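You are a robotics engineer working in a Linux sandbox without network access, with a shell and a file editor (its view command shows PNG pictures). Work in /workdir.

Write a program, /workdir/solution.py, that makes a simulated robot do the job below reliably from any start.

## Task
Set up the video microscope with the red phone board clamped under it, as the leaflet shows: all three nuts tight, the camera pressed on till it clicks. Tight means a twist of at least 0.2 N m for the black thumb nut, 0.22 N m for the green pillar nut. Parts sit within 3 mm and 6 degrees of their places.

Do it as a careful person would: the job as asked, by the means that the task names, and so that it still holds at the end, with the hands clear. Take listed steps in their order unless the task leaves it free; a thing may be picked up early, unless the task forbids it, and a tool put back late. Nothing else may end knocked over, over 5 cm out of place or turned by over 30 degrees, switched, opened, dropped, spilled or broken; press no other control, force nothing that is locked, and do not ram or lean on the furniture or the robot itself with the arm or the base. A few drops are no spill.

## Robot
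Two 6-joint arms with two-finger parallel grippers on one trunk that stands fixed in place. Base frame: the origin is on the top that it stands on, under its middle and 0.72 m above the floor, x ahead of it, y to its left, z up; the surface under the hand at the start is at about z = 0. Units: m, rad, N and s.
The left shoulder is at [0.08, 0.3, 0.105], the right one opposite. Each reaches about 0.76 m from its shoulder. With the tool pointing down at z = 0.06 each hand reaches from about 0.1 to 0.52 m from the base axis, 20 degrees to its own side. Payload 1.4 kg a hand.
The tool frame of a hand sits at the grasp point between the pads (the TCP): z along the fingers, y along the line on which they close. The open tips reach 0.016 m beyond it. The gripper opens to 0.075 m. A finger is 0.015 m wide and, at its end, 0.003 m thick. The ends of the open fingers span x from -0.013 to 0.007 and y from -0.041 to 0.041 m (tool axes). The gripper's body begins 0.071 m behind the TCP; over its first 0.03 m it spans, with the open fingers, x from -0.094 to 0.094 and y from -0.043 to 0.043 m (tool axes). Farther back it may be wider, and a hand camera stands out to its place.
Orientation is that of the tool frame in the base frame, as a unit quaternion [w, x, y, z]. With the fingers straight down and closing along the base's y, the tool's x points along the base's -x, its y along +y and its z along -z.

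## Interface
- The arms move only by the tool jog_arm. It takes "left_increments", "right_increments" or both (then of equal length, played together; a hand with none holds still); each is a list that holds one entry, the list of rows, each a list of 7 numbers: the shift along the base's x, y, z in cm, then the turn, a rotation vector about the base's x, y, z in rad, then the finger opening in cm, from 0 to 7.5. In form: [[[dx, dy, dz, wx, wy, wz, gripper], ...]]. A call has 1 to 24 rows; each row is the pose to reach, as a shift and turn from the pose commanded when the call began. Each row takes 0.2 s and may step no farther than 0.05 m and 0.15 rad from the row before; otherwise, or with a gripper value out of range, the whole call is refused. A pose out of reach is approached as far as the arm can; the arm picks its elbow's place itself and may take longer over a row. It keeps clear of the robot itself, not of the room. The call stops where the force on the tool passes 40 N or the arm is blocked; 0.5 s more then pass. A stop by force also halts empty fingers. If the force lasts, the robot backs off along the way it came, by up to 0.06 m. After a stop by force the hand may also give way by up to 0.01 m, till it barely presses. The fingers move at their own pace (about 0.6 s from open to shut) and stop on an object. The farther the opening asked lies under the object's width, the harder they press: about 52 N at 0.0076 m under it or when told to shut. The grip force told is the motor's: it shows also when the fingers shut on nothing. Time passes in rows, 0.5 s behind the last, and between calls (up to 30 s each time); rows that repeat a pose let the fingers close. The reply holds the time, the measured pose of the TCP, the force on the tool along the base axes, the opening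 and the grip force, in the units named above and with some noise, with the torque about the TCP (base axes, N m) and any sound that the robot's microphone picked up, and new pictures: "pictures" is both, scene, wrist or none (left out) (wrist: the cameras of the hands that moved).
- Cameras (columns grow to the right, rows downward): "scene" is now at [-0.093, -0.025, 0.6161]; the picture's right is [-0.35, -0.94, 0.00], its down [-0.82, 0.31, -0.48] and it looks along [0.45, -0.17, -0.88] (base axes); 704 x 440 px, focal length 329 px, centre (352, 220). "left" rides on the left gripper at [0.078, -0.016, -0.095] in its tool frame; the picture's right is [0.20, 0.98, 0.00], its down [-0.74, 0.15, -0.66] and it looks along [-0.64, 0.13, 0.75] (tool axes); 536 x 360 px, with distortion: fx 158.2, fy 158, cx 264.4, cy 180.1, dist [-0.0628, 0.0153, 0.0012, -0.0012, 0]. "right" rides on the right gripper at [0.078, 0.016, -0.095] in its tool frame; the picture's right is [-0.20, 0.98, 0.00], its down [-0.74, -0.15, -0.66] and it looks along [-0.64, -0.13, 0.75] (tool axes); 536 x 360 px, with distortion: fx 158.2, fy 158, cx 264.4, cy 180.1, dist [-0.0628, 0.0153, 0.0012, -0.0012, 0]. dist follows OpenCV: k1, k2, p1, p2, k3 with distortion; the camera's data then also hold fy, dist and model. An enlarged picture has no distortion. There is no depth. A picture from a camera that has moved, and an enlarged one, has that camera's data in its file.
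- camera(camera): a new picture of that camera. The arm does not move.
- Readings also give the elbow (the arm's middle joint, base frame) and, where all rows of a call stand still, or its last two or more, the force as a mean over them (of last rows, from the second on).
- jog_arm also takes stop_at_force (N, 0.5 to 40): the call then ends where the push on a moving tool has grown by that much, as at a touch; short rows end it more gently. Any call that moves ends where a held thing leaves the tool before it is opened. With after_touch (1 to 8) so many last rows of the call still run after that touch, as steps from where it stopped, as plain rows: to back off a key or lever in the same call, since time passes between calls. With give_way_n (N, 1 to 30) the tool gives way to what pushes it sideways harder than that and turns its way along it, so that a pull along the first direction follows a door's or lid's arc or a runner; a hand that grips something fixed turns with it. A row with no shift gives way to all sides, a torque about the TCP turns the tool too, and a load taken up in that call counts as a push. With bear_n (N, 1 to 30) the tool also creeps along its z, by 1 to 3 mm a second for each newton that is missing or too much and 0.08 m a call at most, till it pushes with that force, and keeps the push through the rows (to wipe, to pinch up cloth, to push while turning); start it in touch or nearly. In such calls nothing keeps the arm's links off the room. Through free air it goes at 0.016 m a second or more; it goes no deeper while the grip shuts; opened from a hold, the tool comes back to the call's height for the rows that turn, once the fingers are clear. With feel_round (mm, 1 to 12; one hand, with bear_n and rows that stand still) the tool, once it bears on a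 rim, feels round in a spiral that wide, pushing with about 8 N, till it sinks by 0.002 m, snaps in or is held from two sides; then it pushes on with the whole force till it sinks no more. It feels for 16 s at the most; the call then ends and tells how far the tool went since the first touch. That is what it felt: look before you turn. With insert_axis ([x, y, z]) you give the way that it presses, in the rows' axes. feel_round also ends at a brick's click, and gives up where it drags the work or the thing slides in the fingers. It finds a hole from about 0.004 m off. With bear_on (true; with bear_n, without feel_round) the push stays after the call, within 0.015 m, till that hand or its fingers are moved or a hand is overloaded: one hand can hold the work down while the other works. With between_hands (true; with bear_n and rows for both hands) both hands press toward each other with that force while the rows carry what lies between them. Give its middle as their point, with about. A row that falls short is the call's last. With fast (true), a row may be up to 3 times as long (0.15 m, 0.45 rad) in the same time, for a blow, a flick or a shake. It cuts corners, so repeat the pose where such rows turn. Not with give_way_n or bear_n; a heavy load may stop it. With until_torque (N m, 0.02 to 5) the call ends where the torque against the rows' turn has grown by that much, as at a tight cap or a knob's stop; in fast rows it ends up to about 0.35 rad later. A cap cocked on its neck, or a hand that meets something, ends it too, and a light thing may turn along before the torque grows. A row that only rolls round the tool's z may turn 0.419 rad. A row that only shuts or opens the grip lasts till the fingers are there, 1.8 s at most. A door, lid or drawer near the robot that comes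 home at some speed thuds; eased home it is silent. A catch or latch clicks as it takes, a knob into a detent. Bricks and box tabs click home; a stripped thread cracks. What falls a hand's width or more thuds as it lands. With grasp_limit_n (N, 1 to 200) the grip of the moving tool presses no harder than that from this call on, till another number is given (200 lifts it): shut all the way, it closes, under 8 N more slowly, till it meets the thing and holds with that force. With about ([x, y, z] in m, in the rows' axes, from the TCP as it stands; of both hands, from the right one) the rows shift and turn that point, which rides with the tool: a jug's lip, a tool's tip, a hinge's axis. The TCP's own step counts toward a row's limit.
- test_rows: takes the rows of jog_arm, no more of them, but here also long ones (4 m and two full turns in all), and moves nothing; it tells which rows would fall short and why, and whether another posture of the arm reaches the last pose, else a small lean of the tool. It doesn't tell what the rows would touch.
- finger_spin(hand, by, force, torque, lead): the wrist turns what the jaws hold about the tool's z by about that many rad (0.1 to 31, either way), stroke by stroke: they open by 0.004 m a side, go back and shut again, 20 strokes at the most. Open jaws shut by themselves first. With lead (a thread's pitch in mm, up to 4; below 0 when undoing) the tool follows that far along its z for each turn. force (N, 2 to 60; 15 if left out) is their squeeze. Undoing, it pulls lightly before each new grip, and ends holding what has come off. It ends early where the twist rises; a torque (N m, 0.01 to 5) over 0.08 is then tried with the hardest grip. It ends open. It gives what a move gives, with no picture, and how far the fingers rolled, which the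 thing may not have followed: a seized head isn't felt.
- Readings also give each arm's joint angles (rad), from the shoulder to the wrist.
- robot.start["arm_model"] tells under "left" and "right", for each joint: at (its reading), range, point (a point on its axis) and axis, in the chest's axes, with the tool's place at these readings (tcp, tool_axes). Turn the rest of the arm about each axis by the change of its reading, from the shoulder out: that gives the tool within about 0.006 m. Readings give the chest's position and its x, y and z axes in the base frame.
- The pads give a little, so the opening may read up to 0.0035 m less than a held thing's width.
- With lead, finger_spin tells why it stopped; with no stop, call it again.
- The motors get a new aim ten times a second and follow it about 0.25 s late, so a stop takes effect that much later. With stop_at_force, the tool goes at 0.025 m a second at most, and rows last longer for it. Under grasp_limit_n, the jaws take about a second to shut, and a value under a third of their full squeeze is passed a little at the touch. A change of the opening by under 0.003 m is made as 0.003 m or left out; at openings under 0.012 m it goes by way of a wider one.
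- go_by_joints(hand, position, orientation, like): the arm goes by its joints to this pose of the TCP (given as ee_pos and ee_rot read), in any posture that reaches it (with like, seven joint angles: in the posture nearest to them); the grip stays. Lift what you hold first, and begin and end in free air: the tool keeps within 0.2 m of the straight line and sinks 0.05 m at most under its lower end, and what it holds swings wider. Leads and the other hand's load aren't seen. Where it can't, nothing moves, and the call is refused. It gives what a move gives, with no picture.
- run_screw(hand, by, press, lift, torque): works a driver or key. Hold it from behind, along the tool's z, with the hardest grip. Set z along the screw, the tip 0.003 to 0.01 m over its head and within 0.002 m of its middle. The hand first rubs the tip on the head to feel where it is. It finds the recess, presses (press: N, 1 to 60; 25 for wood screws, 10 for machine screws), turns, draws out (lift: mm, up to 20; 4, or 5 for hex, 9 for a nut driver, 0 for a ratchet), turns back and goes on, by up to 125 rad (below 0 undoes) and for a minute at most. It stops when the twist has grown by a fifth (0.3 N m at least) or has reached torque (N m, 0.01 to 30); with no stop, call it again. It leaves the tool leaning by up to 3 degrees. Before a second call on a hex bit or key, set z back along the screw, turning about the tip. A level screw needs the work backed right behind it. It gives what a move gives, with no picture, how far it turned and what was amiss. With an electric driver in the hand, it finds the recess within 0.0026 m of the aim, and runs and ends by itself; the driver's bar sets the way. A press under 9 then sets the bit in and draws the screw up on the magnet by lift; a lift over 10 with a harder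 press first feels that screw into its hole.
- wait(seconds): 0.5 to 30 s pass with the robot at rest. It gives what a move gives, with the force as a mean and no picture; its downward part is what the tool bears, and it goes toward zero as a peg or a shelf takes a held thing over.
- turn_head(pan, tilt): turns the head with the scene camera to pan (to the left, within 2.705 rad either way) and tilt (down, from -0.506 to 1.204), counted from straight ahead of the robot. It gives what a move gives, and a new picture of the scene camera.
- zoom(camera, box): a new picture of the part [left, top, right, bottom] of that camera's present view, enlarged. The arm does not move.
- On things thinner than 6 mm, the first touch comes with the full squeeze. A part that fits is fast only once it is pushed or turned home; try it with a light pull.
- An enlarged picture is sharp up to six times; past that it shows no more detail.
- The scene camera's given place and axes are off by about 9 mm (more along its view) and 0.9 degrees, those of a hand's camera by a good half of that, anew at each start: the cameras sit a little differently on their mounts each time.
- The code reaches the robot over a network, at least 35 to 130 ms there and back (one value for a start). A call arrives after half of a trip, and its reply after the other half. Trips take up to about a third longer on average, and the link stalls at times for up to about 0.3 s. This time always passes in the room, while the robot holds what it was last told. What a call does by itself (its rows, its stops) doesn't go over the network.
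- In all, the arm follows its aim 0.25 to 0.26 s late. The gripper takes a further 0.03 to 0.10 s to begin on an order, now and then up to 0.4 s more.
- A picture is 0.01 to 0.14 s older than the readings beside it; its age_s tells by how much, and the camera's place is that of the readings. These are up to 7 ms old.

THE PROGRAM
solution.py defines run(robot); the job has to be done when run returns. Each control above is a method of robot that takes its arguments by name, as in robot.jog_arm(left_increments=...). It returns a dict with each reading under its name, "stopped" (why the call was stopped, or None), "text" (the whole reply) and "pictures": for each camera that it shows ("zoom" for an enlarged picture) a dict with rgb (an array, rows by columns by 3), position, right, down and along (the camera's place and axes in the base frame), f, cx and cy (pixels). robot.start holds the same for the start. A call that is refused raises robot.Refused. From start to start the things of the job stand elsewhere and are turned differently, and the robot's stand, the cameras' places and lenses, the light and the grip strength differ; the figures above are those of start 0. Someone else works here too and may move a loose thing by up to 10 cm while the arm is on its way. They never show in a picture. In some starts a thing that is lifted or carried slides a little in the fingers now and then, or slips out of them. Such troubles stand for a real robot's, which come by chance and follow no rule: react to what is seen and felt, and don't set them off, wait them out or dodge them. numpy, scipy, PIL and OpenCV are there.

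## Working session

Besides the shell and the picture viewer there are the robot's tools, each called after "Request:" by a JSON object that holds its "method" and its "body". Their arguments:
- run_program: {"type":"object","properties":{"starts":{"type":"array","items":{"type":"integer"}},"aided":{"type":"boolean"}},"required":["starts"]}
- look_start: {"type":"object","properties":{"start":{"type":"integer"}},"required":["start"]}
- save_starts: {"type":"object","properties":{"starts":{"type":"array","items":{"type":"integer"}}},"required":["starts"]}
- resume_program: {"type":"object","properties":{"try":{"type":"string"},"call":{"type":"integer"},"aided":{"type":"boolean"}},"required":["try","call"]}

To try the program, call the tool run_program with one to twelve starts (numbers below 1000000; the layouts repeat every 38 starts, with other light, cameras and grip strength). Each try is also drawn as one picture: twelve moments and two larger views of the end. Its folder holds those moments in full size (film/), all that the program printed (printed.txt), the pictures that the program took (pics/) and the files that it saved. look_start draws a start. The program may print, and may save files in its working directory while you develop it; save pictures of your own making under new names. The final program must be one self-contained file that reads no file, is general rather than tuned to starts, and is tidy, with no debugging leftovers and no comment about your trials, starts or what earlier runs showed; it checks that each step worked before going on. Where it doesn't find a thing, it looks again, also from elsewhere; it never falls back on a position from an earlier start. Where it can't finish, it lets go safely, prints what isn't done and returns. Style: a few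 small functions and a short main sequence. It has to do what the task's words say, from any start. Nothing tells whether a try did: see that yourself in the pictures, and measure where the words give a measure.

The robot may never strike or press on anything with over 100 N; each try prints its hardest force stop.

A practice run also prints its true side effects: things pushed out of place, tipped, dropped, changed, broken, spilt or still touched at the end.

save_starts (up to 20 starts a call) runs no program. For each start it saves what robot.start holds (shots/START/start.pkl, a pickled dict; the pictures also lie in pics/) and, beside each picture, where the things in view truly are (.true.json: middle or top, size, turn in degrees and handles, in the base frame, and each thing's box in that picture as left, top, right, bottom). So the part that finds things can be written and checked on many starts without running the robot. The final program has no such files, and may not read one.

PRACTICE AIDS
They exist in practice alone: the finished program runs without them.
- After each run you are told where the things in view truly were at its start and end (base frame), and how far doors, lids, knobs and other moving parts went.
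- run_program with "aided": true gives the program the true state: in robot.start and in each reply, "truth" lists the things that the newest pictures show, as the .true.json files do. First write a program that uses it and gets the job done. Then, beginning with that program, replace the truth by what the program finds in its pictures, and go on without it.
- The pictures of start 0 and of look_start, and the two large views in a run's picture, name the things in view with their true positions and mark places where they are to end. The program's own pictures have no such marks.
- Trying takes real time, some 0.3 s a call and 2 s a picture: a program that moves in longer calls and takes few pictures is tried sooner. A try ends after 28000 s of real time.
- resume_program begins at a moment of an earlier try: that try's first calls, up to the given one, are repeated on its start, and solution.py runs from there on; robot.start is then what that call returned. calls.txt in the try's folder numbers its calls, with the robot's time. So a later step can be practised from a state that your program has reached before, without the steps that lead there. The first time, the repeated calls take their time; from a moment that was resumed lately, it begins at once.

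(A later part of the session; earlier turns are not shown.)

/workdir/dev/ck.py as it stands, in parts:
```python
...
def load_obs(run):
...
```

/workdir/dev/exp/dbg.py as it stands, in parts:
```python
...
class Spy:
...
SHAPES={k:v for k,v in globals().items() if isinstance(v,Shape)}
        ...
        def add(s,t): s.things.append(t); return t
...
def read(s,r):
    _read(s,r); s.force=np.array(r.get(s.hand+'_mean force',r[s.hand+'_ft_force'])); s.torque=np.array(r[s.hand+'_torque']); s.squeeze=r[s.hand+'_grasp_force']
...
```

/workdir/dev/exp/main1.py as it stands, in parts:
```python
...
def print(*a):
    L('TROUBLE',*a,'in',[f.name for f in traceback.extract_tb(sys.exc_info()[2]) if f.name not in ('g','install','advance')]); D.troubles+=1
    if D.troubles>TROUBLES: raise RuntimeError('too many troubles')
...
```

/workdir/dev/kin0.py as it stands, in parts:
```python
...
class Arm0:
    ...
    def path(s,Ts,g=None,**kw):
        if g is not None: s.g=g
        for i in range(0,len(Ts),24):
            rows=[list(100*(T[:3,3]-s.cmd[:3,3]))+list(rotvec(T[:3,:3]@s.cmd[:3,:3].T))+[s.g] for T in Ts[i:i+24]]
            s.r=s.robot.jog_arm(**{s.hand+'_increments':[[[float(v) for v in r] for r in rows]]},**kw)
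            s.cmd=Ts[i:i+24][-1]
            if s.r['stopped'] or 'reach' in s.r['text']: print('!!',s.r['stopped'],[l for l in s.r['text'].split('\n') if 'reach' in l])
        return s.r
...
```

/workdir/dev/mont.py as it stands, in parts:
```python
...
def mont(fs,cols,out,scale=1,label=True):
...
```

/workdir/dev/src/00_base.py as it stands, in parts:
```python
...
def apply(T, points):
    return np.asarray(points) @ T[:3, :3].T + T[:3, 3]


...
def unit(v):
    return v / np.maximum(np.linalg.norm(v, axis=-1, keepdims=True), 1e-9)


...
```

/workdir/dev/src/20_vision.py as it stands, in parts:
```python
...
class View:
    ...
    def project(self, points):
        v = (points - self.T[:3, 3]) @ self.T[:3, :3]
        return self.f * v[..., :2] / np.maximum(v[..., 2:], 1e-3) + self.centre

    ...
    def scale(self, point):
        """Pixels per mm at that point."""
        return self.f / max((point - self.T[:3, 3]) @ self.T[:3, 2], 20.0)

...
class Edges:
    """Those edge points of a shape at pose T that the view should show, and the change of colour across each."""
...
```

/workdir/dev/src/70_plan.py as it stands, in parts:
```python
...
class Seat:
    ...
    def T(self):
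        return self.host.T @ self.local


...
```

```bash
cd /workdir; for s in "10 296 330" "1 255 286" "15 250 281"; do set -- $s; echo "--- start $1"; awk -F'[][ ]' '$2>='$2' && $2<='$3 runs/041_start$1/dbg.txt | grep -v "screw_down:" | cut -c1-170 | sed 's/ | [-0-9. ]*)/)/2' | head -50; done
```

```text
--- start 10
[311 620s] TEXT jog_arm ['stopped in row 5 (right hand): the torque grew by the amount asked; the commanded pose is now the measured one']
[314 624s] TEXT jog_arm ['stopped in row 4 (right hand): the torque grew by the amount asked; the commanded pose is now the measured one']
[317 629s] TEXT jog_arm ['stopped in row 5 (right hand): the torque grew by the amount asked; the commanded pose is now the measured one']
[318 630s]    SCREW_DOWN 51 drop 0
[320 633s]   grip (34.2,) width 34.2 squeeze 0.0
[322 634s] see#219 r stand: ok sc 0.94 n 324 moved (-1.0 -0.6 -0.4 | 0.0 0.1 0.2) sd (3.2 3.7 2.2) px/mm 2.8
[322 634s] see#220 r left thumb nut: ok sc 0.94 n 52 moved (-0.2 -0.0 -0.1 | -1.2 0.7 0.2) sd (0.7 0.7 1.2) px/mm 1.2
[323 634s] see#221 l stand: ok sc 0.72 n 249 moved (1.0 -0.2 0.9 | 1.0 -0.0 -0.2) sd (0.2 0.2 0.2) px/mm 1.3
[323 634s] see#222 l left thumb nut: ok sc 0.75 n 63 moved (1.1 -0.9 2.5 | 0.1 0.5 -0.1) sd (0.3 0.5 0.7) px/mm 1.3
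[324 634s] see#223 s stand: ok sc 0.95 n 375 moved (-0.1 0.2 -0.1 | -0.0 0.1 0.0) sd (0.2 0.1 0.2) px/mm 1.7
[324 634s] see#224 s left thumb nut: ok sc 0.97 n 19 moved (-2.3 1.0 -0.6 | 0.4 -0.4 -2.9) sd (0.7 1.5 1.1) px/mm 1.5
[325 634s] RESULT left thumb nut True (-0.3 -0.1 2.3 | -0.7 0.7 -2.9) TRUE [30. 45.]
[325 634s] CHECKPOINT 5 325
[325 634s] ===== right thumb nut right pinch 0 tilt 30 drop 0 sweep 105 cost 1.1  from [391. 158.   0.] cpu 2
[328 644s]   grip (39.2,) width 39.1 squeeze 0.0
[330 647s] see#225 r right thumb nut: ok sc 0.83 n 116 moved (3.8 -1.3 0.2 | -0.9 -0.9 -1.9) sd (3.9 3.7 4.2) px/mm 5.7
--- start 1
[255 450s] see#176 s right gold clamp: ok sc 0.69 n 100 moved (1.7 0.9 -1.1 | 0.1 -0.3 -0.2) sd (1.6 1.5 1.2) px/mm 3.2
[255 450s] in hand (-0.3 -0.1 0.5 | 0.2 -0.9 0.1)
[259 468s] attend 379 mm 25 deg
[260 468s] see#177 l stand: ok sc 0.93 n 410 moved (-3.4 -2.8 0.6 | -0.1 0.3 -0.2) sd (5.5 4.0 6.5) px/mm 1.3
[261 468s] see#178 s stand: ok sc 0.93 n 453 moved (-0.1 -0.1 -0.1 | 0.0 -0.0 -0.1) sd (0.2 0.2 0.2) px/mm 1.5
[262 468s] see#179 r right gold clamp: ok sc 0.63 n 141 moved (0.2 0.6 0.7 | 0.7 0.3 -0.1) sd (0.2 0.4 0.7) px/mm 4.4
[263 468s] see#180 l stand: ok sc 0.90 n 262 moved (-0.1 0.1 -0.2 | 0.0 -0.0 0.2) sd (0.4 0.4 0.4) px/mm 3.0
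[263 468s] see#181 l teal cradle: ok sc 0.95 n 187 moved (0.1 -0.1 0.1 | 0.1 -0.0 -0.1) sd (0.3 0.4 0.3) px/mm 2.7
[263 468s] see#182 l right gold clamp: ok sc 0.85 n 92 moved (0.5 -5.6 -3.4 | -0.8 -0.3 -0.9) sd (2.8 2.8 2.2) px/mm 2.8
[264 468s] see#183 s stand: ok sc 0.87 n 420 moved (0.1 -0.1 -0.0 | 0.1 -0.0 -0.0) sd (0.2 0.2 0.2) px/mm 3.0
[264 468s] see#184 s teal cradle: ok sc 0.95 n 268 moved (0.1 0.0 0.0 | -0.0 0.0 -0.1) sd (0.2 0.2 0.2) px/mm 2.8
[264 468s] see#185 s right gold clamp: ok sc 0.82 n 123 moved (-3.0 5.3 1.8 | 0.6 0.9 0.2) sd (0.8 1.3 0.6) px/mm 2.9
[265 468s] see#186 r stand: ok sc 0.87 n 284 moved (3.5 -5.4 -6.9 | -0.6 0.7 -0.6) sd (1.9 1.9 2.5) px/mm 6.9
[265 468s] see#187 r teal cradle: ok sc 0.72 n 104 moved (0.3 0.2 0.2 | -0.0 -0.1 -0.1) sd (0.3 0.2 0.3) px/mm 3.4
[265 468s] see#188 r right gold clamp: ok sc 0.65 n 139 moved (0.2 0.3 0.4 | 0.0 0.1 0.1) sd (0.2 0.2 0.3) px/mm 3.5
[266 472s]   settle r 1 calls, miss (-0.5 0.1 -0.7 | 0.1 0.1 0.0) F [-0.2  0.  -0.9] sag 
[267 472s] see#189 l stand: ok sc 0.92 n 404 moved (0.0 0.1 0.1 | 0.1 0.1 0.0) sd (0.3 0.4 0.3) px/mm 1.3
[268 472s] see#190 s stand: ok sc 0.91 n 421 moved (-0.1 -0.0 -0.1 | -0.0 -0.1 -0.0) sd (0.2 0.2 0.2) px/mm 1.5
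[269 472s] see#191 r right gold clamp: ok sc 0.67 n 144 moved (0.1 0.7 0.8 | 0.5 0.3 0.1) sd (0.2 0.4 0.6) px/mm 4.4
[270 472s] see#192 l stand: ok sc 0.82 n 322 moved (0.0 0.2 0.0 | 0.0 0.0 0.1) sd (0.2 0.3 0.2) px/mm 3.0
[270 472s] see#193 l teal cradle: ok sc 0.96 n 260 moved (0.2 0.1 0.1 | 0.0 0.0 -0.1) sd (0.2 0.3 0.2) px/mm 2.7
[270 472s] see#194 l right gold clamp: ok sc 0.63 n 84 moved (0.9 -0.9 0.0 | -1.1 0.3 -0.4) sd (0.9 1.0 0.7) px/mm 2.7
[271 472s] see#195 s stand: ok sc 0.81 n 411 moved (0.0 -0.0 0.0 | 0.0 -0.1 -0.0) sd (0.2 0.2 0.2) px/mm 3.0
[271 472s] see#196 s teal cradle: ok sc 0.97 n 321 moved (0.0 0.0 -0.0 | 0.0 -0.0 -0.0) sd (0.2 0.2 0.2) px/mm 2.8
[271 472s] see#197 s right gold clamp: ok sc 0.85 n 101 moved (-0.1 -0.4 -0.3 | -0.1 0.3 -0.2) sd (0.4 0.7 0.4) px/mm 2.8
[272 472s] see#198 r stand: ok sc 0.88 n 211 moved (0.3 -0.0 0.3 | 0.0 0.2 -0.2) sd (0.4 0.4 0.4) px/mm 8.9
[272 472s] see#199 r teal cradle: ok sc 0.75 n 104 moved (0.2 -0.0 0.0 | -0.1 -0.0 -0.1) sd (0.2 0.2 0.3) px/mm 4.3
[272 472s] see#200 r right gold clamp: ok sc 0.63 n 140 moved (-0.0 -0.1 0.0 | -0.1 0.1 0.0) sd (0.2 0.2 0.2) px/mm 3.9
[274 481s] WIGGLE clamp ros (-0.3 -0.1 16.3 | 0.3 0.2 0.2) level 23.9 rest 0.0 F [ 1.1  0.  -0.8]
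[275 483s]     slide: off (-0.2 0.6 7.5 | 0.3 0.2 0.2) aim [-0.1 -0.7 -1.2] F [ 0.2 -0.2 -0.2] T  w 19.3
[276 485s]     slide: off (-0.1 0.4 0.4 | 0.2 0.1 0.3) aim [ 0.   0.1 -2.9] F [-1.   0.5  1.6] T  w 19.3
[276 485s]    SLIDE 2 drop 0
[278 487s]   grip (28,) width 28.3 squeeze 0.1
[280 488s] see#201 r stand: ok sc 0.89 n 289 moved (-0.0 0.3 0.0 | -0.0 0.1 -0.1) sd (1.4 1.4 0.8) px/mm 3.1
[280 488s] see#202 r right gold clamp: ok sc 0.85 n 65 moved (-0.6 -0.2 -1.2 | -0.9 -1.1 0.3) sd (0.7 0.7 1.2) px/mm 1.1
[281 488s] see#203 l stand: ok sc 0.93 n 373 moved (0.3 0.2 0.2 | 0.0 0.1 0.0) sd (0.2 0.2 0.2) px/mm 1.3
[281 488s] see#204 l right gold clamp: ok sc 0.60 n 59 moved (0.7 0.9 1.1 | 0.8 -0.9 0.1) sd (0.3 0.5 0.7) px/mm 1.1
[282 488s] see#205 s stand: ok sc 0.92 n 400 moved (-0.1 -0.0 -0.1 | -0.0 -0.1 0.0) sd (0.2 0.2 0.2) px/mm 1.5
[282 488s] see#206 s right gold clamp: ok sc 0.73 n 63 moved (-0.1 -0.4 -0.1 | 0.2 0.2 -0.0) sd (0.2 0.3 0.3) px/mm 1.3
[283 488s] RESULT right gold clamp True (-0.1 0.5 0.1 | -0.2 -1.8 0.3) TRUE [22. 32.]
[283 488s] CHECKPOINT 4 283
[283 488s] ===== left thumb nut right pinch 0 tilt 0 drop 0 sweep 105 cost 0.8  from [ 230. -177.   -0.] cpu 2
--- start 15
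[250 415s] attend 325 mm 24 deg
[251 415s] see#146 l stand: ok sc 0.95 n 384 moved (-2.4 -3.1 -4.3 | -0.2 1.1 0.0) sd (4.5 3.4 3.9) px/mm 0.9
[252 415s] see#147 s stand: ok sc 0.94 n 366 moved (1.0 1.0 0.4 | 0.1 -0.1 0.1) sd (0.7 0.8 0.6) px/mm 1.6
[253 415s] see#148 r right gold clamp: ok sc 0.55 n 141 moved (-0.2 0.1 -0.0 | -0.1 0.1 0.1) sd (0.2 0.5 0.7) px/mm 4.7
[254 415s] see#149 l stand: ok sc 0.91 n 312 moved (-0.1 -0.1 -0.1 | -0.0 0.2 -0.0) sd (0.2 0.4 0.3) px/mm 3.5
[254 415s] see#150 l teal cradle: ok sc 0.96 n 216 moved (0.1 -0.1 0.0 | 0.0 0.1 -0.1) sd (0.2 0.3 0.2) px/mm 3.5
[254 415s] see#151 l red phone board: ok sc 0.95 n 308 moved (0.0 -0.1 0.1 | 0.2 0.1 -0.1) sd (0.2 0.3 0.2) px/mm 3.5
[254 415s] see#152 l right gold clamp: ok sc 0.93 n 99 moved (0.4 -0.8 3.7 | -0.2 -0.2 -0.3) sd (2.9 3.1 2.6) px/mm 3.1
[255 415s] see#153 s stand: ok sc 0.93 n 335 moved (0.0 -0.0 -0.0 | -0.0 -0.2 0.2) sd (0.3 0.2 0.3) px/mm 3.3
[255 415s] see#154 s teal cradle: ok sc 0.94 n 236 moved (-0.1 -0.3 0.1 | 0.1 -0.0 0.0) sd (0.2 0.2 0.3) px/mm 3.0
[255 415s] see#155 s red phone board: ok sc 0.95 n 422 moved (-0.4 0.0 0.6 | 0.2 0.1 0.1) sd (0.2 0.2 0.3) px/mm 3.0
[255 415s] see#156 s right gold clamp: ok sc 0.82 n 75 moved (-0.2 2.0 1.0 | -0.1 0.1 0.4) sd (0.4 1.3 0.6) px/mm 3.2
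[256 415s] see#157 r stand: ok sc 0.92 n 389 moved (0.1 -2.0 1.0 | -0.2 -0.1 -0.2) sd (0.5 0.5 0.4) px/mm 2.7
[256 415s] see#158 r teal cradle: ok sc 0.94 n 182 moved (-0.1 -0.2 0.1 | 0.0 -0.0 0.1) sd (0.2 0.2 0.3) px/mm 2.1
[256 415s] see#159 r red phone board: ok sc 1.00 n 21 moved (0.1 -0.6 0.2 | 0.0 -0.0 -0.2) sd (0.2 0.2 0.2) px/mm 2.1
[256 415s] see#160 r right gold clamp: ok sc 0.59 n 140 moved (-0.1 0.3 -0.1 | 0.3 -0.1 0.1) sd (0.2 0.2 0.2) px/mm 3.4
[258 422s]   settle r 2 calls, miss (-0.1 0.7 -0.1 | 0.1 -0.0 0.0) F [ 0.6 -0.1 -0.2] sag [-1. -3. -3.  1. -1.  2.]
[259 422s] see#161 l stand: ok sc 0.96 n 403 moved (0.3 -0.1 0.1 | -0.0 0.1 0.1) sd (0.2 0.3 0.2) px/mm 0.9
[260 422s] see#162 s stand: ok sc 0.95 n 374 moved (-0.0 0.1 -0.1 | -0.2 -0.1 -0.1) sd (0.2 0.2 0.3) px/mm 1.6
[261 422s] see#163 r right gold clamp: ok sc 0.69 n 142 moved (0.0 0.3 0.6 | 1.7 -0.0 -0.0) sd (0.2 0.4 0.6) px/mm 4.7
[262 422s] see#164 l stand: ok sc 0.87 n 315 moved (0.3 0.1 0.4 | -0.1 0.1 0.1) sd (0.2 0.2 0.2) px/mm 3.7
[262 422s] see#165 l teal cradle: ok sc 0.94 n 245 moved (0.3 -0.0 0.2 | -0.0 0.0 -0.1) sd (0.2 0.2 0.2) px/mm 3.7
[262 422s] see#166 l red phone board: ok sc 0.91 n 350 moved (0.2 -0.1 0.2 | 0.0 0.1 0.0) sd (0.2 0.2 0.2) px/mm 3.7
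[262 422s] see#167 l right gold clamp: ok sc 0.88 n 103 moved (1.8 -1.3 -0.7 | -1.6 -0.1 -0.5) sd (1.0 1.0 0.8) px/mm 3.1
[263 422s] see#168 s stand: ok sc 0.91 n 280 moved (-0.0 0.0 -0.3 | -0.0 -0.3 0.1) sd (0.2 0.1 0.3) px/mm 3.4
[263 422s] see#169 s teal cradle: ok sc 0.82 n 210 moved (-0.2 -0.2 0.0 | 0.2 -0.1 0.1) sd (0.2 0.1 0.3) px/mm 3.1
[263 422s] see#170 s red phone board: ok sc 0.96 n 411 moved (-0.3 0.1 0.3 | 0.2 0.1 0.1) sd (0.2 0.1 0.3) px/mm 3.1
[263 422s] see#171 s right gold clamp: ok sc 0.69 n 65 moved (-0.8 1.9 0.7 | 0.1 0.9 -0.1) sd (0.4 1.5 0.7) px/mm 3.1
[264 422s] see#172 r stand: ok sc 0.91 n 376 moved (0.0 -1.7 -1.3 | -0.9 0.6 -0.6) sd (0.5 0.4 0.5) px/mm 3.1
[264 422s] see#173 r teal cradle: ok sc 0.87 n 139 moved (0.0 -0.3 -0.2 | -0.1 0.0 -0.1) sd (0.2 0.2 0.2) px/mm 2.3
[264 422s] see#174 r red phone board: ok sc 0.92 n 101 moved (0.0 -0.1 0.1 | 0.3 -0.0 -0.1) sd (0.2 0.2 0.2) px/mm 2.4
[264 422s] see#175 r right gold clamp: ok sc 0.72 n 140 moved (0.0 0.0 -0.1 | 0.1 -0.3 -0.1) sd (0.1 0.2 0.2) px/mm 3.7
[266 431s] WIGGLE clamp ros (0.5 0.8 19.5 | 0.4 0.1 -0.3) level 23.9 rest 0.0 F [-1.   0.3  0.2]
[267 432s]     slide: off (0.4 1.1 13.0 | 0.6 -0.2 -0.2) aim [ 0.1 -0.2 -3.5] F [0.4 1.1 0.3] T  w 19.2
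[268 434s]     slide: off (-0.0 1.3 6.8 | 0.8 -0.3 -0.2) aim [ 0.5 -0.1 -3.8] F [0.5 0.4 0.4] T  w 19.2
[269 435s]     slide: off (0.0 1.4 6.1 | 0.9 -0.5 -0.3) aim [ 0.  -0.  -9.1] F [-0.1  1.   4.7] T  w 19.2
[270 440s] ROCK clamp ros (-1.0 0.8 3.9 | 0.8 -0.4 -0.3) level 23.9 rest 0.0 F [-0.7  0.2  0.2]
[271 442s]     slide: off (-1.1 1.4 0.4 | 1.0 -0.6 -0.2) aim [ 0.1 -0.5 -3.4] F [ 0.2 -0.2  1.8] T  w 19.2
[271 442s]    SLIDE 5 drop 0
[273 444s]   grip (28,) width 28.2 squeeze 0.1
[275 446s] see#176 r stand: ok sc 0.91 n 293 moved (0.6 -0.3 0.1 | 0.1 0.3 -0.2) sd (1.5 1.4 1.2) px/mm 1.1
[275 446s] see#177 r right gold clamp: ok sc 0.83 n 87 moved (-0.9 -1.0 2.0 | -0.5 -0.7 -1.3) sd (0.7 0.7 1.2) px/mm 1.2
[276 446s] see#178 l stand: ok sc 0.94 n 378 moved (0.8 -0.2 0.6 | 0.0 0.1 -0.0) sd (0.1 0.2 0.2) px/mm 0.9
[276 446s] see#179 l right gold clamp: ok sc 0.62 n 42 moved (1.2 0.6 -0.7 | -0.2 -1.0 0.9) sd (0.3 0.5 0.6) px/mm 0.8
[277 446s] see#180 s stand: ok sc 0.91 n 360 moved (-0.1 0.1 -0.2 | 0.0 -0.0 -0.1) sd (0.2 0.1 0.3) px/mm 1.6
[277 446s] see#181 s right gold clamp: ok sc 0.77 n 73 moved (-0.4 -0.0 -0.2 | 0.0 0.4 -0.0) sd (0.2 0.3 0.3) px/mm 1.4
[278 446s] RESULT right gold clamp True (-0.1 -0.1 0.6 | -0.8 -1.3 -0.7) TRUE [22. 30.]
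[278 446s] CHECKPOINT 4 278
[278 446s] ===== left thumb nut left pinch 0 tilt 30 drop 0 sweep 120 cost 1.0  from [407. 209.   0.] cpu 1
[281 456s]   grip (39.2,) width 39.1 squeeze 0.1
```

```bash
cd /workdir; for s in "10 330 385" "1 290 335" "15 285 330" "10 930 975"; do set -- $s; echo "--- start $1"; awk -F'[][ ]' '$2>='$2' && $2<='$3 runs/041_start$1/dbg.txt | grep -E "nut|WIGG|slide|attend|hand|FAR|TROUB|MOVED|heard" | grep -v "screw_down:" | cut -c1-150 | sed -E 's/ \| [-0-9. ]*\)/)/g; s/(left|right) thumb //; s/ px.mm//; s/^\[([0-9]+) [0-9]+s\]/\1/' | head -24; done
```

```text
--- start 10
330 see#225 r nut: ok sc 0.83 n 116 moved (3.8 -1.3 0.2) sd (3.9 3.7 4.2) 5.7
332 see#226 r nut: ok sc 0.85 n 115 moved (0.4 1.2 0.4) sd (1.8 1.6 1.2) 6.4
337 see#227 r nut: ok sc 0.73 n 90 moved (-0.1 -0.1 0.0) sd (0.5 0.6 1.0) 6.5
338 see#228 s nut: ok sc 0.67 n 50 moved (0.4 -2.6 -0.6) sd (2.0 1.7 1.8) 3.1
338 in hand (0.8 0.1 -0.3)
341 attend 356 mm 29 deg
344 see#231 r nut: ok sc 0.73 n 90 moved (0.2 0.1 -0.1) sd (0.5 0.4 0.6) 6.5
345 see#236 l nut: ok sc 0.94 n 32 moved (5.9 -13.3 -4.4) sd (2.9 2.5 3.0) 2.8
347 see#241 s nut: NO sc 0.00 n 0 moved (0.0 0.0 0.0) sd (0.5 1.4 0.7) 3.2
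348 see#246 r nut: ok sc 0.79 n 80 moved (0.0 -0.1 0.1) sd (0.3 0.2 0.2) 3.0
353 see#249 r nut: ok sc 0.67 n 90 moved (-0.1 0.0 0.1) sd (0.4 0.3 0.6) 6.6
354 see#254 l nut: ok sc 0.83 n 40 moved (1.0 -3.4 -1.8) sd (1.1 1.0 1.0) 2.8
355 see#259 s nut: NO sc 0.00 n 0 moved (0.0 0.0 0.0) sd (0.4 0.8 0.5) 3.2
356 see#264 r nut: ok sc 0.78 n 86 moved (-0.1 -0.2 0.3) sd (0.3 0.2 0.2) 3.4
358 WIGGLE thumb hop (1.2 0.8 10.7) level 13.0 rest 6.5 F [0.  0.6 1.3]
361 WIGGLE thumb ros (-0.7 0.3 7.5) level 13.0 rest 6.5 F [ 0.8  0.4 -1.2]
365 TROUBLE the nut slipped out of the fingers; trying again in ['deliver', 'screw_down', 'send', 'send', 'send']
367 see#266 r nut: NO sc 0.27 n 53 moved (0.1 0.9 3.1) sd (0.7 0.7 1.2) 1.4
368 see#268 l nut: NO sc 0.40 n 10 moved (2.5 1.7 -3.3) sd (0.7 0.7 1.2) 1.0
369 see#270 s nut: NO sc 0.00 n 0 moved (0.0 0.0 0.0) sd (0.7 0.7 1.2) 1.4
372 see#272 l nut: ok sc 0.55 n 29 moved (-1.6 0.4 -6.3) sd (0.7 0.7 1.2) 1.0
373 see#274 s nut: NO sc 0.22 n 50 moved (0.3 -0.0 0.3) sd (0.4 0.6 0.5) 1.4
376 see#276 r nut: NO sc 0.36 n 60 moved (0.7 -0.3 2.6) sd (0.8 0.7 1.2) 1.3
377 see#278 s nut: NO sc 0.16 n 51 moved (0.8 -1.7 2.2) sd (0.7 0.7 1.2) 1.4
--- start 1
290 see#207 r nut: ok sc 0.82 n 121 moved (-3.3 -3.5 0.5) sd (3.5 3.1 1.9) 5.7
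292 see#208 r nut: ok sc 0.75 n 124 moved (-0.5 0.4 0.1) sd (1.4 1.3 0.9) 5.9
296 see#209 r nut: ok sc 0.71 n 87 moved (1.3 0.7 -1.6) sd (0.6 0.5 1.0) 5.9
297 see#210 s nut: ok sc 0.65 n 37 moved (1.3 0.8 0.0) sd (1.6 1.5 1.1) 3.2
297 in hand (-1.5 -0.1 0.3)
299 attend 359 mm 30 deg
302 see#213 r nut: ok sc 0.72 n 87 moved (-0.2 0.5 -0.8) sd (0.3 0.5 0.7) 6.0
303 see#217 l nut: ok sc 0.82 n 51 moved (-0.7 -7.6 -2.0) sd (3.1 2.2 2.3) 2.8
304 see#221 s nut: NO sc 0.00 n 0 moved (0.0 0.0 0.0) sd (0.3 2.0 0.9) 3.0
305 see#225 r nut: ok sc 0.77 n 87 moved (-0.0 0.3 -0.5) sd (0.2 0.3 0.4) 3.8
309 see#228 r nut: ok sc 0.75 n 87 moved (0.1 -0.0 0.1) sd (0.3 0.4 0.7) 5.9
310 see#232 l nut: ok sc 0.72 n 59 moved (0.8 0.0 -0.9) sd (1.2 1.0 0.9) 2.8
311 see#236 s nut: NO sc 0.00 n 0 moved (0.0 0.0 0.0) sd (0.3 0.7 0.4) 3.0
312 see#240 r nut: ok sc 0.77 n 87 moved (0.0 0.0 -0.1) sd (0.2 0.3 0.4) 4.0
314 WIGGLE thumb hop (-0.8 -0.4 12.0) level 13.0 rest 6.5 F [-1.  -0.1  5.4]
317 WIGGLE thumb ros (-2.0 -1.0 11.9) level 13.0 rest 6.5 F [-1.5 -0.7  5.7]
321 see#243 r nut: ok sc 0.82 n 87 moved (0.1 -0.1 0.2) sd (0.3 0.4 0.6) 5.9
322 see#247 l nut: ok sc 0.76 n 53 moved (-0.1 -1.6 -0.3) sd (0.8 0.8 0.6) 2.8
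323 see#251 s nut: NO sc 0.00 n 0 moved (0.0 0.0 0.0) sd (0.3 0.5 0.4) 3.0
324 see#255 r nut: ok sc 0.85 n 87 moved (0.0 0.1 -0.0) sd (0.2 0.2 0.3) 4.1
326 WIGGLE thumb hop (2.2 -0.1 12.0) level 13.0 rest 6.5 F [0.9 0.8 5.8]
329 WIGGLE thumb ros (-1.4 3.6 7.2) level 13.0 rest 6.5 F [ 1.2 -0.4  3.9]
333 TROUBLE the nut slipped out of the fingers; trying again in ['deliver', 'screw_down', 'send', 'send', 'send']
335 see#257 r nut: NO sc 0.38 n 61 moved (-1.1 2.3 1.7) sd (0.8 0.7 1.2) 1.3
--- start 15
285 see#183 l nut: ok sc 0.75 n 115 moved (0.0 -1.0 -0.7) sd (1.5 1.4 0.9) 6.0
289 see#184 l nut: ok sc 0.52 n 88 moved (1.3 -0.6 0.2) sd (0.8 0.3 1.0) 6.5
291 see#185 s nut: ok sc 0.53 n 39 moved (-0.4 0.7 0.4) sd (1.8 1.7 1.4) 2.4
291 in hand (-1.3 -0.1 -0.5)
293 attend 344 mm 22 deg
296 see#188 l nut: ok sc 0.64 n 88 moved (1.3 -0.1 -0.6) sd (0.6 0.2 0.6) 6.4
297 see#193 r nut: ok sc 0.90 n 32 moved (-3.9 13.2 -1.5) sd (2.7 3.1 2.9) 3.1
298 see#198 s nut: NO sc 0.00 n 0 moved (0.0 0.0 0.0) sd (0.4 1.7 0.6) 3.0
299 see#203 l nut: ok sc 0.70 n 86 moved (0.7 0.0 -0.4) sd (0.5 0.2 0.3) 3.2
303 see#206 l nut: ok sc 0.69 n 86 moved (0.8 0.0 -0.3) sd (0.5 0.2 0.6) 6.4
304 see#211 r nut: ok sc 0.89 n 43 moved (-0.5 6.6 -3.1) sd (1.0 1.9 1.0) 3.1
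305 see#216 s nut: NO sc 0.00 n 0 moved (0.0 0.0 0.0) sd (0.3 1.4 0.6) 2.9
306 see#221 l nut: ok sc 0.76 n 81 moved (0.6 0.1 -0.3) sd (0.4 0.2 0.2) 3.4
308 WIGGLE thumb hop (0.5 -0.7 7.2) level 13.0 rest 6.5 F [0.6 0.6 0.1]
310 TROUBLE the nut slipped out of the fingers; trying again in ['deliver', 'screw_down', 'send', 'send', 'send']
311 MOVED black thumb nut [251.  74.  28.] [0.011, 0.045]
311 TEXT jog_arm ["left hand out of reach, approached as far as the arm can: row 1 (row 1: the arm can't take that pose from this posture; shor
313 see#223 l nut: ok sc 0.47 n 41 moved (1.7 -1.4 -0.6) sd (0.7 0.8 1.2) 1.3
314 see#225 r nut: NO sc 0.27 n 18 moved (0.8 1.2 0.7) sd (0.4 0.6 0.4) 0.8
315 see#227 s nut: ok sc 0.50 n 21 moved (-0.2 2.7 1.2) sd (0.4 0.6 0.5) 1.4
316 RESULT nut False (1.6 1.4 0.7)
316 ===== nut right pinch 0 tilt 10 drop 0 sweep 105 cost 0.9  from [282.  79.  31.] cpu 2
321 see#228 r nut: NO sc 0.24 n 122 moved (-7.7 -4.7 -5.6) sd (3.5 3.6 3.2) 5.8
321 TROUBLE the nut is not where it was; trying again in ['fetch']
--- start 10
931 see#568 r green nut: ok sc 0.88 n 147 moved (1.9 -1.4 0.6) sd (1.3 1.6 0.7) 6.5
936 see#569 r green nut: ok sc 0.61 n 148 moved (0.2 0.4 0.3) sd (0.3 0.7 1.0) 6.8
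937 see#570 s green nut: ok sc 0.83 n 28 moved (1.9 1.0 -0.2) sd (1.4 1.6 1.0) 2.8
937 in hand (-1.3 -0.2 0.4)
939 attend 370 mm 28 deg
942 see#573 r green nut: ok sc 0.68 n 96 moved (-0.2 -0.8 -0.5) sd (0.2 0.6 0.6) 6.9
943 see#578 l green nut: ok sc 0.86 n 73 moved (16.0 -15.9 -8.5) sd (2.7 2.3 3.0) 2.6
944 see#583 s green nut: NO sc 0.29 n 63 moved (-1.3 1.2 0.4) sd (1.4 1.5 0.9) 3.6
945 see#588 r green nut: ok sc 0.91 n 119 moved (-0.2 -0.4 -0.1) sd (0.2 0.4 0.2) 3.0
951 see#591 r green nut: ok sc 0.67 n 89 moved (0.3 1.1 0.5) sd (0.2 0.5 0.6) 6.9
952 see#596 l green nut: ok sc 0.84 n 82 moved (3.0 -3.3 -3.3) sd (1.7 1.7 1.4) 2.7
953 see#601 s green nut: NO sc 0.30 n 52 moved (1.7 -1.2 -0.6) sd (1.1 1.0 0.7) 3.6
954 see#606 r green nut: ok sc 0.85 n 120 moved (0.3 0.2 -0.3) sd (0.2 0.4 0.2) 3.0
956 WIGGLE green hop (-0.9 -0.5 8.1) level 13.0 rest 6.5 F [ 0.8  0.4 -0.1]
957 TEXT jog_arm ['heard: thud']
958 TROUBLE the green nut slipped out of the fingers; trying again in ['deliver', 'screw_down', 'send', 'send', 'send']
959 SEARCH green nut
964 FOUND green nut [496.  87.  17.] up 0.00 views 2
964 ===== green nut left pinch 0 tilt 50s-26 drop 0 sweep 0 cost 3.4 STOPOVER [150.   0.] from [496.  87.  17.] cpu 9
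970 see#607 l green nut: NO sc 0.26 n 160 moved (-11.3 -1.4 -3.3) sd (5.7 5.0 3.5) 5.9
970 TROUBLE the green nut is not where it was; trying again in ['fetch']
971 SEARCH green nut
```

```bash
cd /workdir; awk -F'[][ ]' '$2>=293 && $2<=308' runs/041_start15/dbg.txt | cut -c1-150 | sed -E 's/(left|right) thumb //; s/ px.mm//; s/^\[([0-9]+) [0-9]+s\]/\1/'; cat dev/mont.py; python3 dev/mont.py 3 1 runs/041_start15/s0{193,199,203,211,217,221}.jpg
```

```text
293 attend 344 mm 22 deg
294 see#186 r stand: ok sc 0.95 n 376 moved (-1.2 -7.6 -6.4 | -0.9 0.0 -0.4) sd (4.8 3.2 3.5 | 0.6 0.8 0.6) 1.0
295 see#187 s stand: ok sc 0.79 n 334 moved (-1.1 2.3 -1.1 | 0.1 0.1 0.0) sd (0.6 0.6 0.5 | 0.2 0.2 0.2) 1.5
296 see#188 l nut: ok sc 0.64 n 88 moved (1.3 -0.1 -0.6 | -0.1 -0.5 0.0) sd (0.6 0.2 0.6 | 0.4 0.8 0.4) 6.4
297 see#189 r stand: ok sc 0.89 n 183 moved (1.7 -1.7 -0.2 | 0.1 -0.1 0.1) sd (0.7 0.7 0.3 | 0.2 0.2 0.3) 3.9
297 see#190 r teal cradle: ok sc 0.91 n 171 moved (0.2 -0.2 -0.1 | -0.1 -0.1 -0.1) sd (0.3 0.4 0.3 | 0.2 0.2 0.2) 3.8
297 see#191 r red phone board: ok sc 0.80 n 258 moved (-0.1 -0.2 0.1 | -0.2 -0.0 -0.3) sd (0.2 0.4 0.2 | 0.2 0.2 0.2) 3.8
297 see#192 r left gold clamp: ok sc 0.92 n 125 moved (0.0 -0.1 -1.2 | -1.3 -0.9 -1.3) sd (0.2 0.4 0.3 | 0.4 0.6 0.3) 3.0
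297 see#193 r nut: ok sc 0.90 n 32 moved (-3.9 13.2 -1.5 | 2.5 1.0 0.2) sd (2.7 3.1 2.9 | 0.8 0.7 0.7) 3.1
298 see#194 s stand: ok sc 0.83 n 185 moved (-0.1 0.0 -0.1 | -0.0 -0.1 -0.0) sd (0.3 0.2 0.4 | 0.2 0.2 0.2) 3.1
298 see#195 s teal cradle: ok sc 0.95 n 232 moved (-0.1 -0.2 0.3 | -0.0 0.0 -0.0) sd (0.2 0.2 0.3 | 0.2 0.2 0.2) 2.9
298 see#196 s red phone board: ok sc 0.98 n 402 moved (-0.1 0.0 0.2 | 0.0 0.0 -0.0) sd (0.2 0.2 0.3 | 0.2 0.2 0.2) 2.9
298 see#197 s left gold clamp: ok sc 0.86 n 52 moved (0.0 0.5 0.1 | 0.3 0.4 0.2) sd (0.3 0.2 0.4 | 0.3 0.4 0.2) 2.8
298 see#198 s nut: NO sc 0.00 n 0 moved (0.0 0.0 0.0 | 0.0 0.0 0.0) sd (0.4 1.7 0.6 | 0.5 0.3 0.6) 3.0
299 see#199 l stand: NO sc 0.16 n 344 moved (0.2 1.2 -0.5 | -0.0 -0.0 0.4) sd (1.0 2.1 1.0 | 0.5 0.3 0.5) 2.9
299 see#200 l teal cradle: NO sc 0.27 n 201 moved (2.7 -3.6 1.8 | -0.5 -0.3 0.4) sd (0.9 2.0 1.0 | 0.5 0.3 0.5) 2.9
299 see#201 l red phone board: NO sc 0.33 n 75 moved (-4.2 5.4 -2.9 | 0.7 1.2 -0.5) sd (0.9 2.0 1.0 | 0.5 0.3 0.5) 2.9
299 see#202 l left gold clamp: NO sc 0.25 n 181 moved (1.3 -7.4 2.0 | -1.4 0.1 -0.2) sd (0.7 2.0 0.6 | 0.5 0.4 0.5) 2.8
299 see#203 l nut: ok sc 0.70 n 86 moved (0.7 0.0 -0.4 | -0.0 0.1 0.0) sd (0.5 0.2 0.3 | 0.3 0.3 0.4) 3.2
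300   settle l 1 calls, miss (-0.1 -0.4 0.0 | 0.1 -0.0 -0.2) F [-0.4 -0.1  0.6] sag 
301 see#204 r stand: ok sc 0.95 n 380 moved (0.0 -0.3 0.0 | 0.3 -0.1 -0.0) sd (0.2 0.3 0.2 | 0.2 0.2 0.2) 1.0
302 see#205 s stand: ok sc 0.78 n 364 moved (-0.0 0.1 -0.1 | 0.0 -0.0 0.1) sd (0.2 0.2 0.3 | 0.2 0.2 0.2) 1.5
303 see#206 l nut: ok sc 0.69 n 86 moved (0.8 0.0 -0.3 | -0.1 -0.2 0.0) sd (0.5 0.2 0.6 | 0.3 0.8 0.5) 6.4
304 see#207 r stand: ok sc 0.91 n 185 moved (0.1 -0.2 0.1 | 0.2 -0.0 0.1) sd (0.2 0.3 0.2 | 0.2 0.2 0.2) 4.0
304 see#208 r teal cradle: ok sc 0.93 n 185 moved (0.2 0.0 -0.0 | 0.0 -0.0 -0.0) sd (0.2 0.2 0.2 | 0.2 0.2 0.2) 3.9
304 see#209 r red phone board: ok sc 0.78 n 310 moved (0.1 0.0 0.1 | -0.0 -0.1 -0.1) sd (0.1 0.2 0.2 | 0.2 0.2 0.2) 3.9
304 see#210 r left gold clamp: ok sc 0.93 n 126 moved (-0.2 -0.0 -0.5 | -0.4 -0.3 -0.4) sd (0.2 0.2 0.2 | 0.2 0.4 0.2) 3.1
304 see#211 r nut: ok sc 0.89 n 43 moved (-0.5 6.6 -3.1 | 0.1 0.1 0.8) sd (1.0 1.9 1.0 | 0.5 0.4 0.7) 3.1
305 see#212 s stand: ok sc 0.80 n 198 moved (-0.1 -0.1 0.0 | -0.1 -0.1 0.0) sd (0.2 0.2 0.3 | 0.2 0.2 0.2) 3.0
305 see#213 s teal cradle: ok sc 0.96 n 218 moved (-0.1 -0.3 0.1 | -0.1 -0.0 0.0) sd (0.2 0.1 0.3 | 0.2 0.2 0.2) 2.8
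305 see#214 s red phone board: ok sc 0.98 n 381 moved (-0.1 0.0 0.1 | 0.0 -0.0 -0.0) sd (0.2 0.1 0.3 | 0.2 0.2 0.2) 2.9
305 see#215 s left gold clamp: ok sc 0.90 n 28 moved (0.1 0.4 0.2 | 0.3 0.1 0.2) sd (0.2 0.2 0.3 | 0.2 0.3 0.2) 2.8
305 see#216 s nut: NO sc 0.00 n 0 moved (0.0 0.0 0.0 | 0.0 0.0 0.0) sd (0.3 1.4 0.6 | 0.4 0.3 0.7) 2.9
306 see#217 l stand: NO sc 0.15 n 306 moved (-0.8 4.4 -2.4 | 1.0 0.2 0.1) sd (0.8 1.6 0.9 | 0.4 0.3 0.5) 3.4
306 see#218 l teal cradle: NO sc 0.36 n 150 moved (0.0 -1.8 0.7 | 0.3 -0.1 -0.8) sd (0.8 1.5 0.9 | 0.4 0.3 0.5) 3.4
306 see#219 l red phone board: NO sc 0.14 n 271 moved (1.2 -1.8 1.3 | -0.6 -0.3 0.6) sd (0.8 1.5 0.9 | 0.4 0.3 0.5) 3.4
306 see#220 l left gold clamp: NO sc 0.30 n 179 moved (0.6 -2.7 1.1 | -0.3 0.0 -0.2) sd (0.5 1.5 0.6 | 0.4 0.4 0.5) 3.2
306 see#221 l nut: ok sc 0.76 n 81 moved (0.6 0.1 -0.3 | 0.0 0.2 0.0) sd (0.4 0.2 0.2 | 0.3 0.3 0.5) 3.4
308 WIGGLE thumb hop (0.5 -0.7 7.2 | 0.0 0.0 -0.4) level 13.0 rest 6.5 F [0.6 0.6 0.1]
308    SLIDE 0 drop 0
import cv2, numpy as np, sys, glob
def mont(fs,cols,out,scale=1,label=True):
    ims=[]
    for f in fs:
        im=cv2.imread(f) if isinstance(f,str) else f
        if scale!=1: im=cv2.resize(im,None,fx=scale,fy=scale,interpolation=cv2.INTER_AREA if scale<1 else cv2.INTER_CUBIC)
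        if label and isinstance(f,str): cv2.putText(im,f.split('/')[-1][:-4],(4,14),0,0.45,(0,0,255),1)
        ims.append(im)
    H=max(i.shape[0] for i in ims); W=max(i.shape[1] for i in ims)
    rows=-(-len(ims)//cols); big=np.zeros((rows*H,cols*W,3),np.uint8)
    for k,im in enumerate(ims): big[k//cols*H:k//cols*H+im.shape[0],k%cols*W:k%cols*W+im.shape[1]]=im
    cv2.imwrite(out,big)
if __name__=='__main__':
    mont(sys.argv[3:],int(sys.argv[1]),'/workdir/m.png',float(sys.argv[2]))
```

View /workdir/m.png

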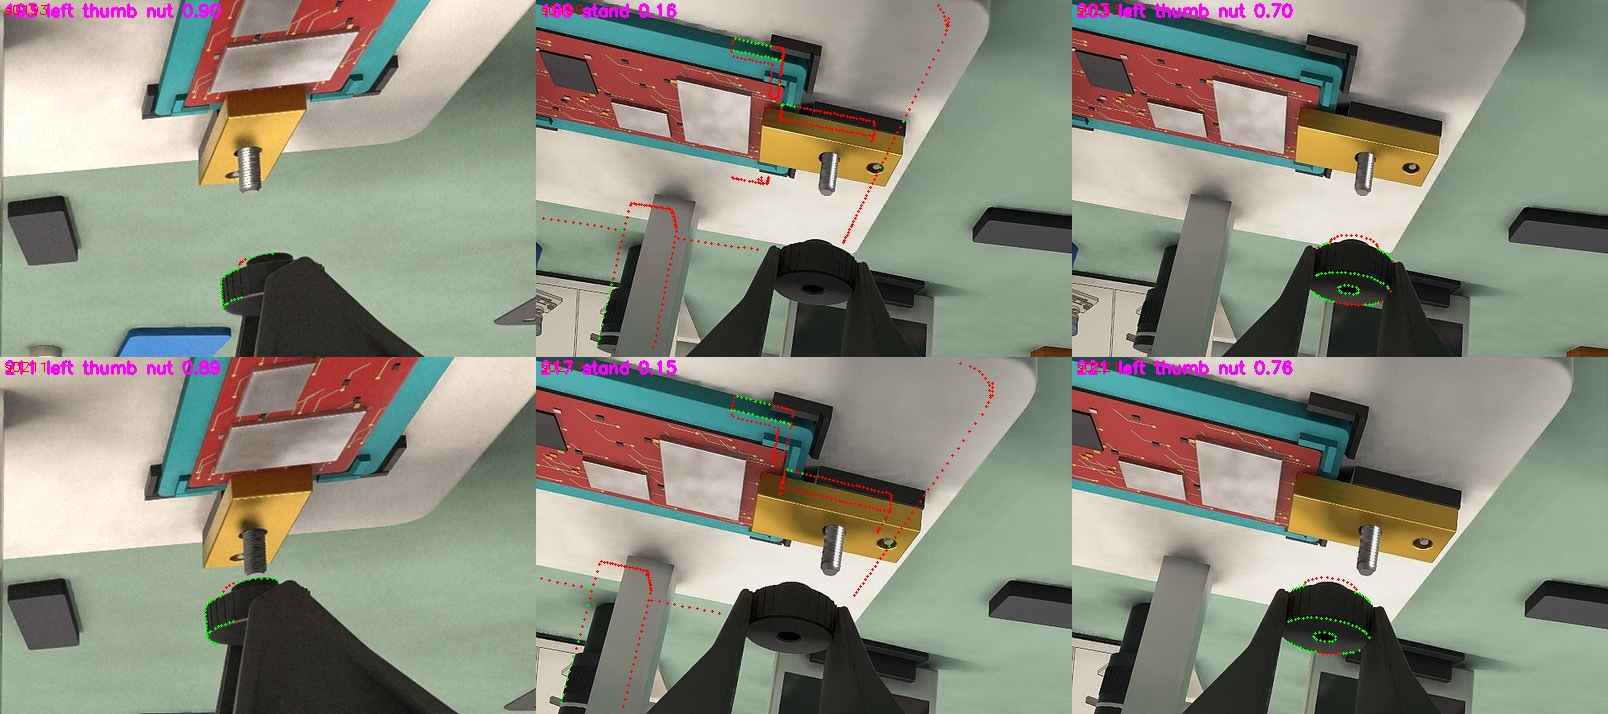

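```bash
cd /workdir; cat > /tmp/a.py <<'E'
exec(open('/workdir/dev/ck.py').read())
sys.path.insert(0,'/workdir/dev'); from mont import mont
import glob
ims=[]
for nm in ('THUMB_NUT','PILLAR_NUT'):
    c=[]
    for r in sorted(glob.glob('runs/041_start*'))+sorted(glob.glob('runs/040_start*')):
        for o in load_obs(r):
            if o['shape']==nm:
                v=o['view']; T=o['T']; w=unit(v.T[:3,3]-T[:3,3]); el=math.degrees(math.asin(w@T[:3,2])); s=v.scale(T[:3,3])
                e=Edges(v,SHAPES[nm],T,o['others'])
                if el<33 and len(e.local)>40: c.append((-s*(40-el),r,o['n'],el,s,o))
    c.sort(key=lambda t:t[0]); seen=set()
    for _,r,n,el,s,o in c:
        if (r,round(el/6)) in seen: continue
        seen.add((r,round(el/6))); v=o['view']; p=v.project(apply(o['T'],(0,0,7.5))); h=int(22*s)
        print(nm,r,n,round(el),round(s,1))
        im=cv2.getRectSubPix(np.ascontiguousarray(v.rgb[:,:,::-1]),(2*h,int(1.6*h)),tuple(map(float,p)))
        im=(255*(im/255)**0.6).astype('u1'); im=cv2.resize(im,(400,320),interpolation=cv2.INTER_CUBIC)
        if v.T[2,1]>0: im=im[::-1,::-1].copy()
        ims.append(im)
        if len(seen)==8: break
mont(ims,4,'/workdir/m.png')
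E
OMP_NUM_THREADS=1 python3 /tmp/a.py
```

```text
THUMB_NUT runs/041_start15 375 2 7.0
THUMB_NUT runs/041_start15 257 4 6.3
THUMB_NUT runs/040_start3 175 8 6.8
THUMB_NUT runs/040_start3 174 10 6.2
THUMB_NUT runs/041_start15 308 16 6.8
THUMB_NUT runs/040_start4 172 17 6.8
THUMB_NUT runs/040_start2 139 18 6.7
THUMB_NUT runs/040_start3 173 15 5.7
PILLAR_NUT runs/041_start7 642 -11 6.7
PILLAR_NUT runs/041_start10 610 -10 6.5
PILLAR_NUT runs/041_start10 609 -6 6.1
PILLAR_NUT runs/041_start7 589 0 6.8
PILLAR_NUT runs/041_start7 677 -4 6.0
PILLAR_NUT runs/041_start7 760 3 6.8
PILLAR_NUT runs/041_start10 573 7 6.9
PILLAR_NUT runs/040_start12 330 9 6.6
```

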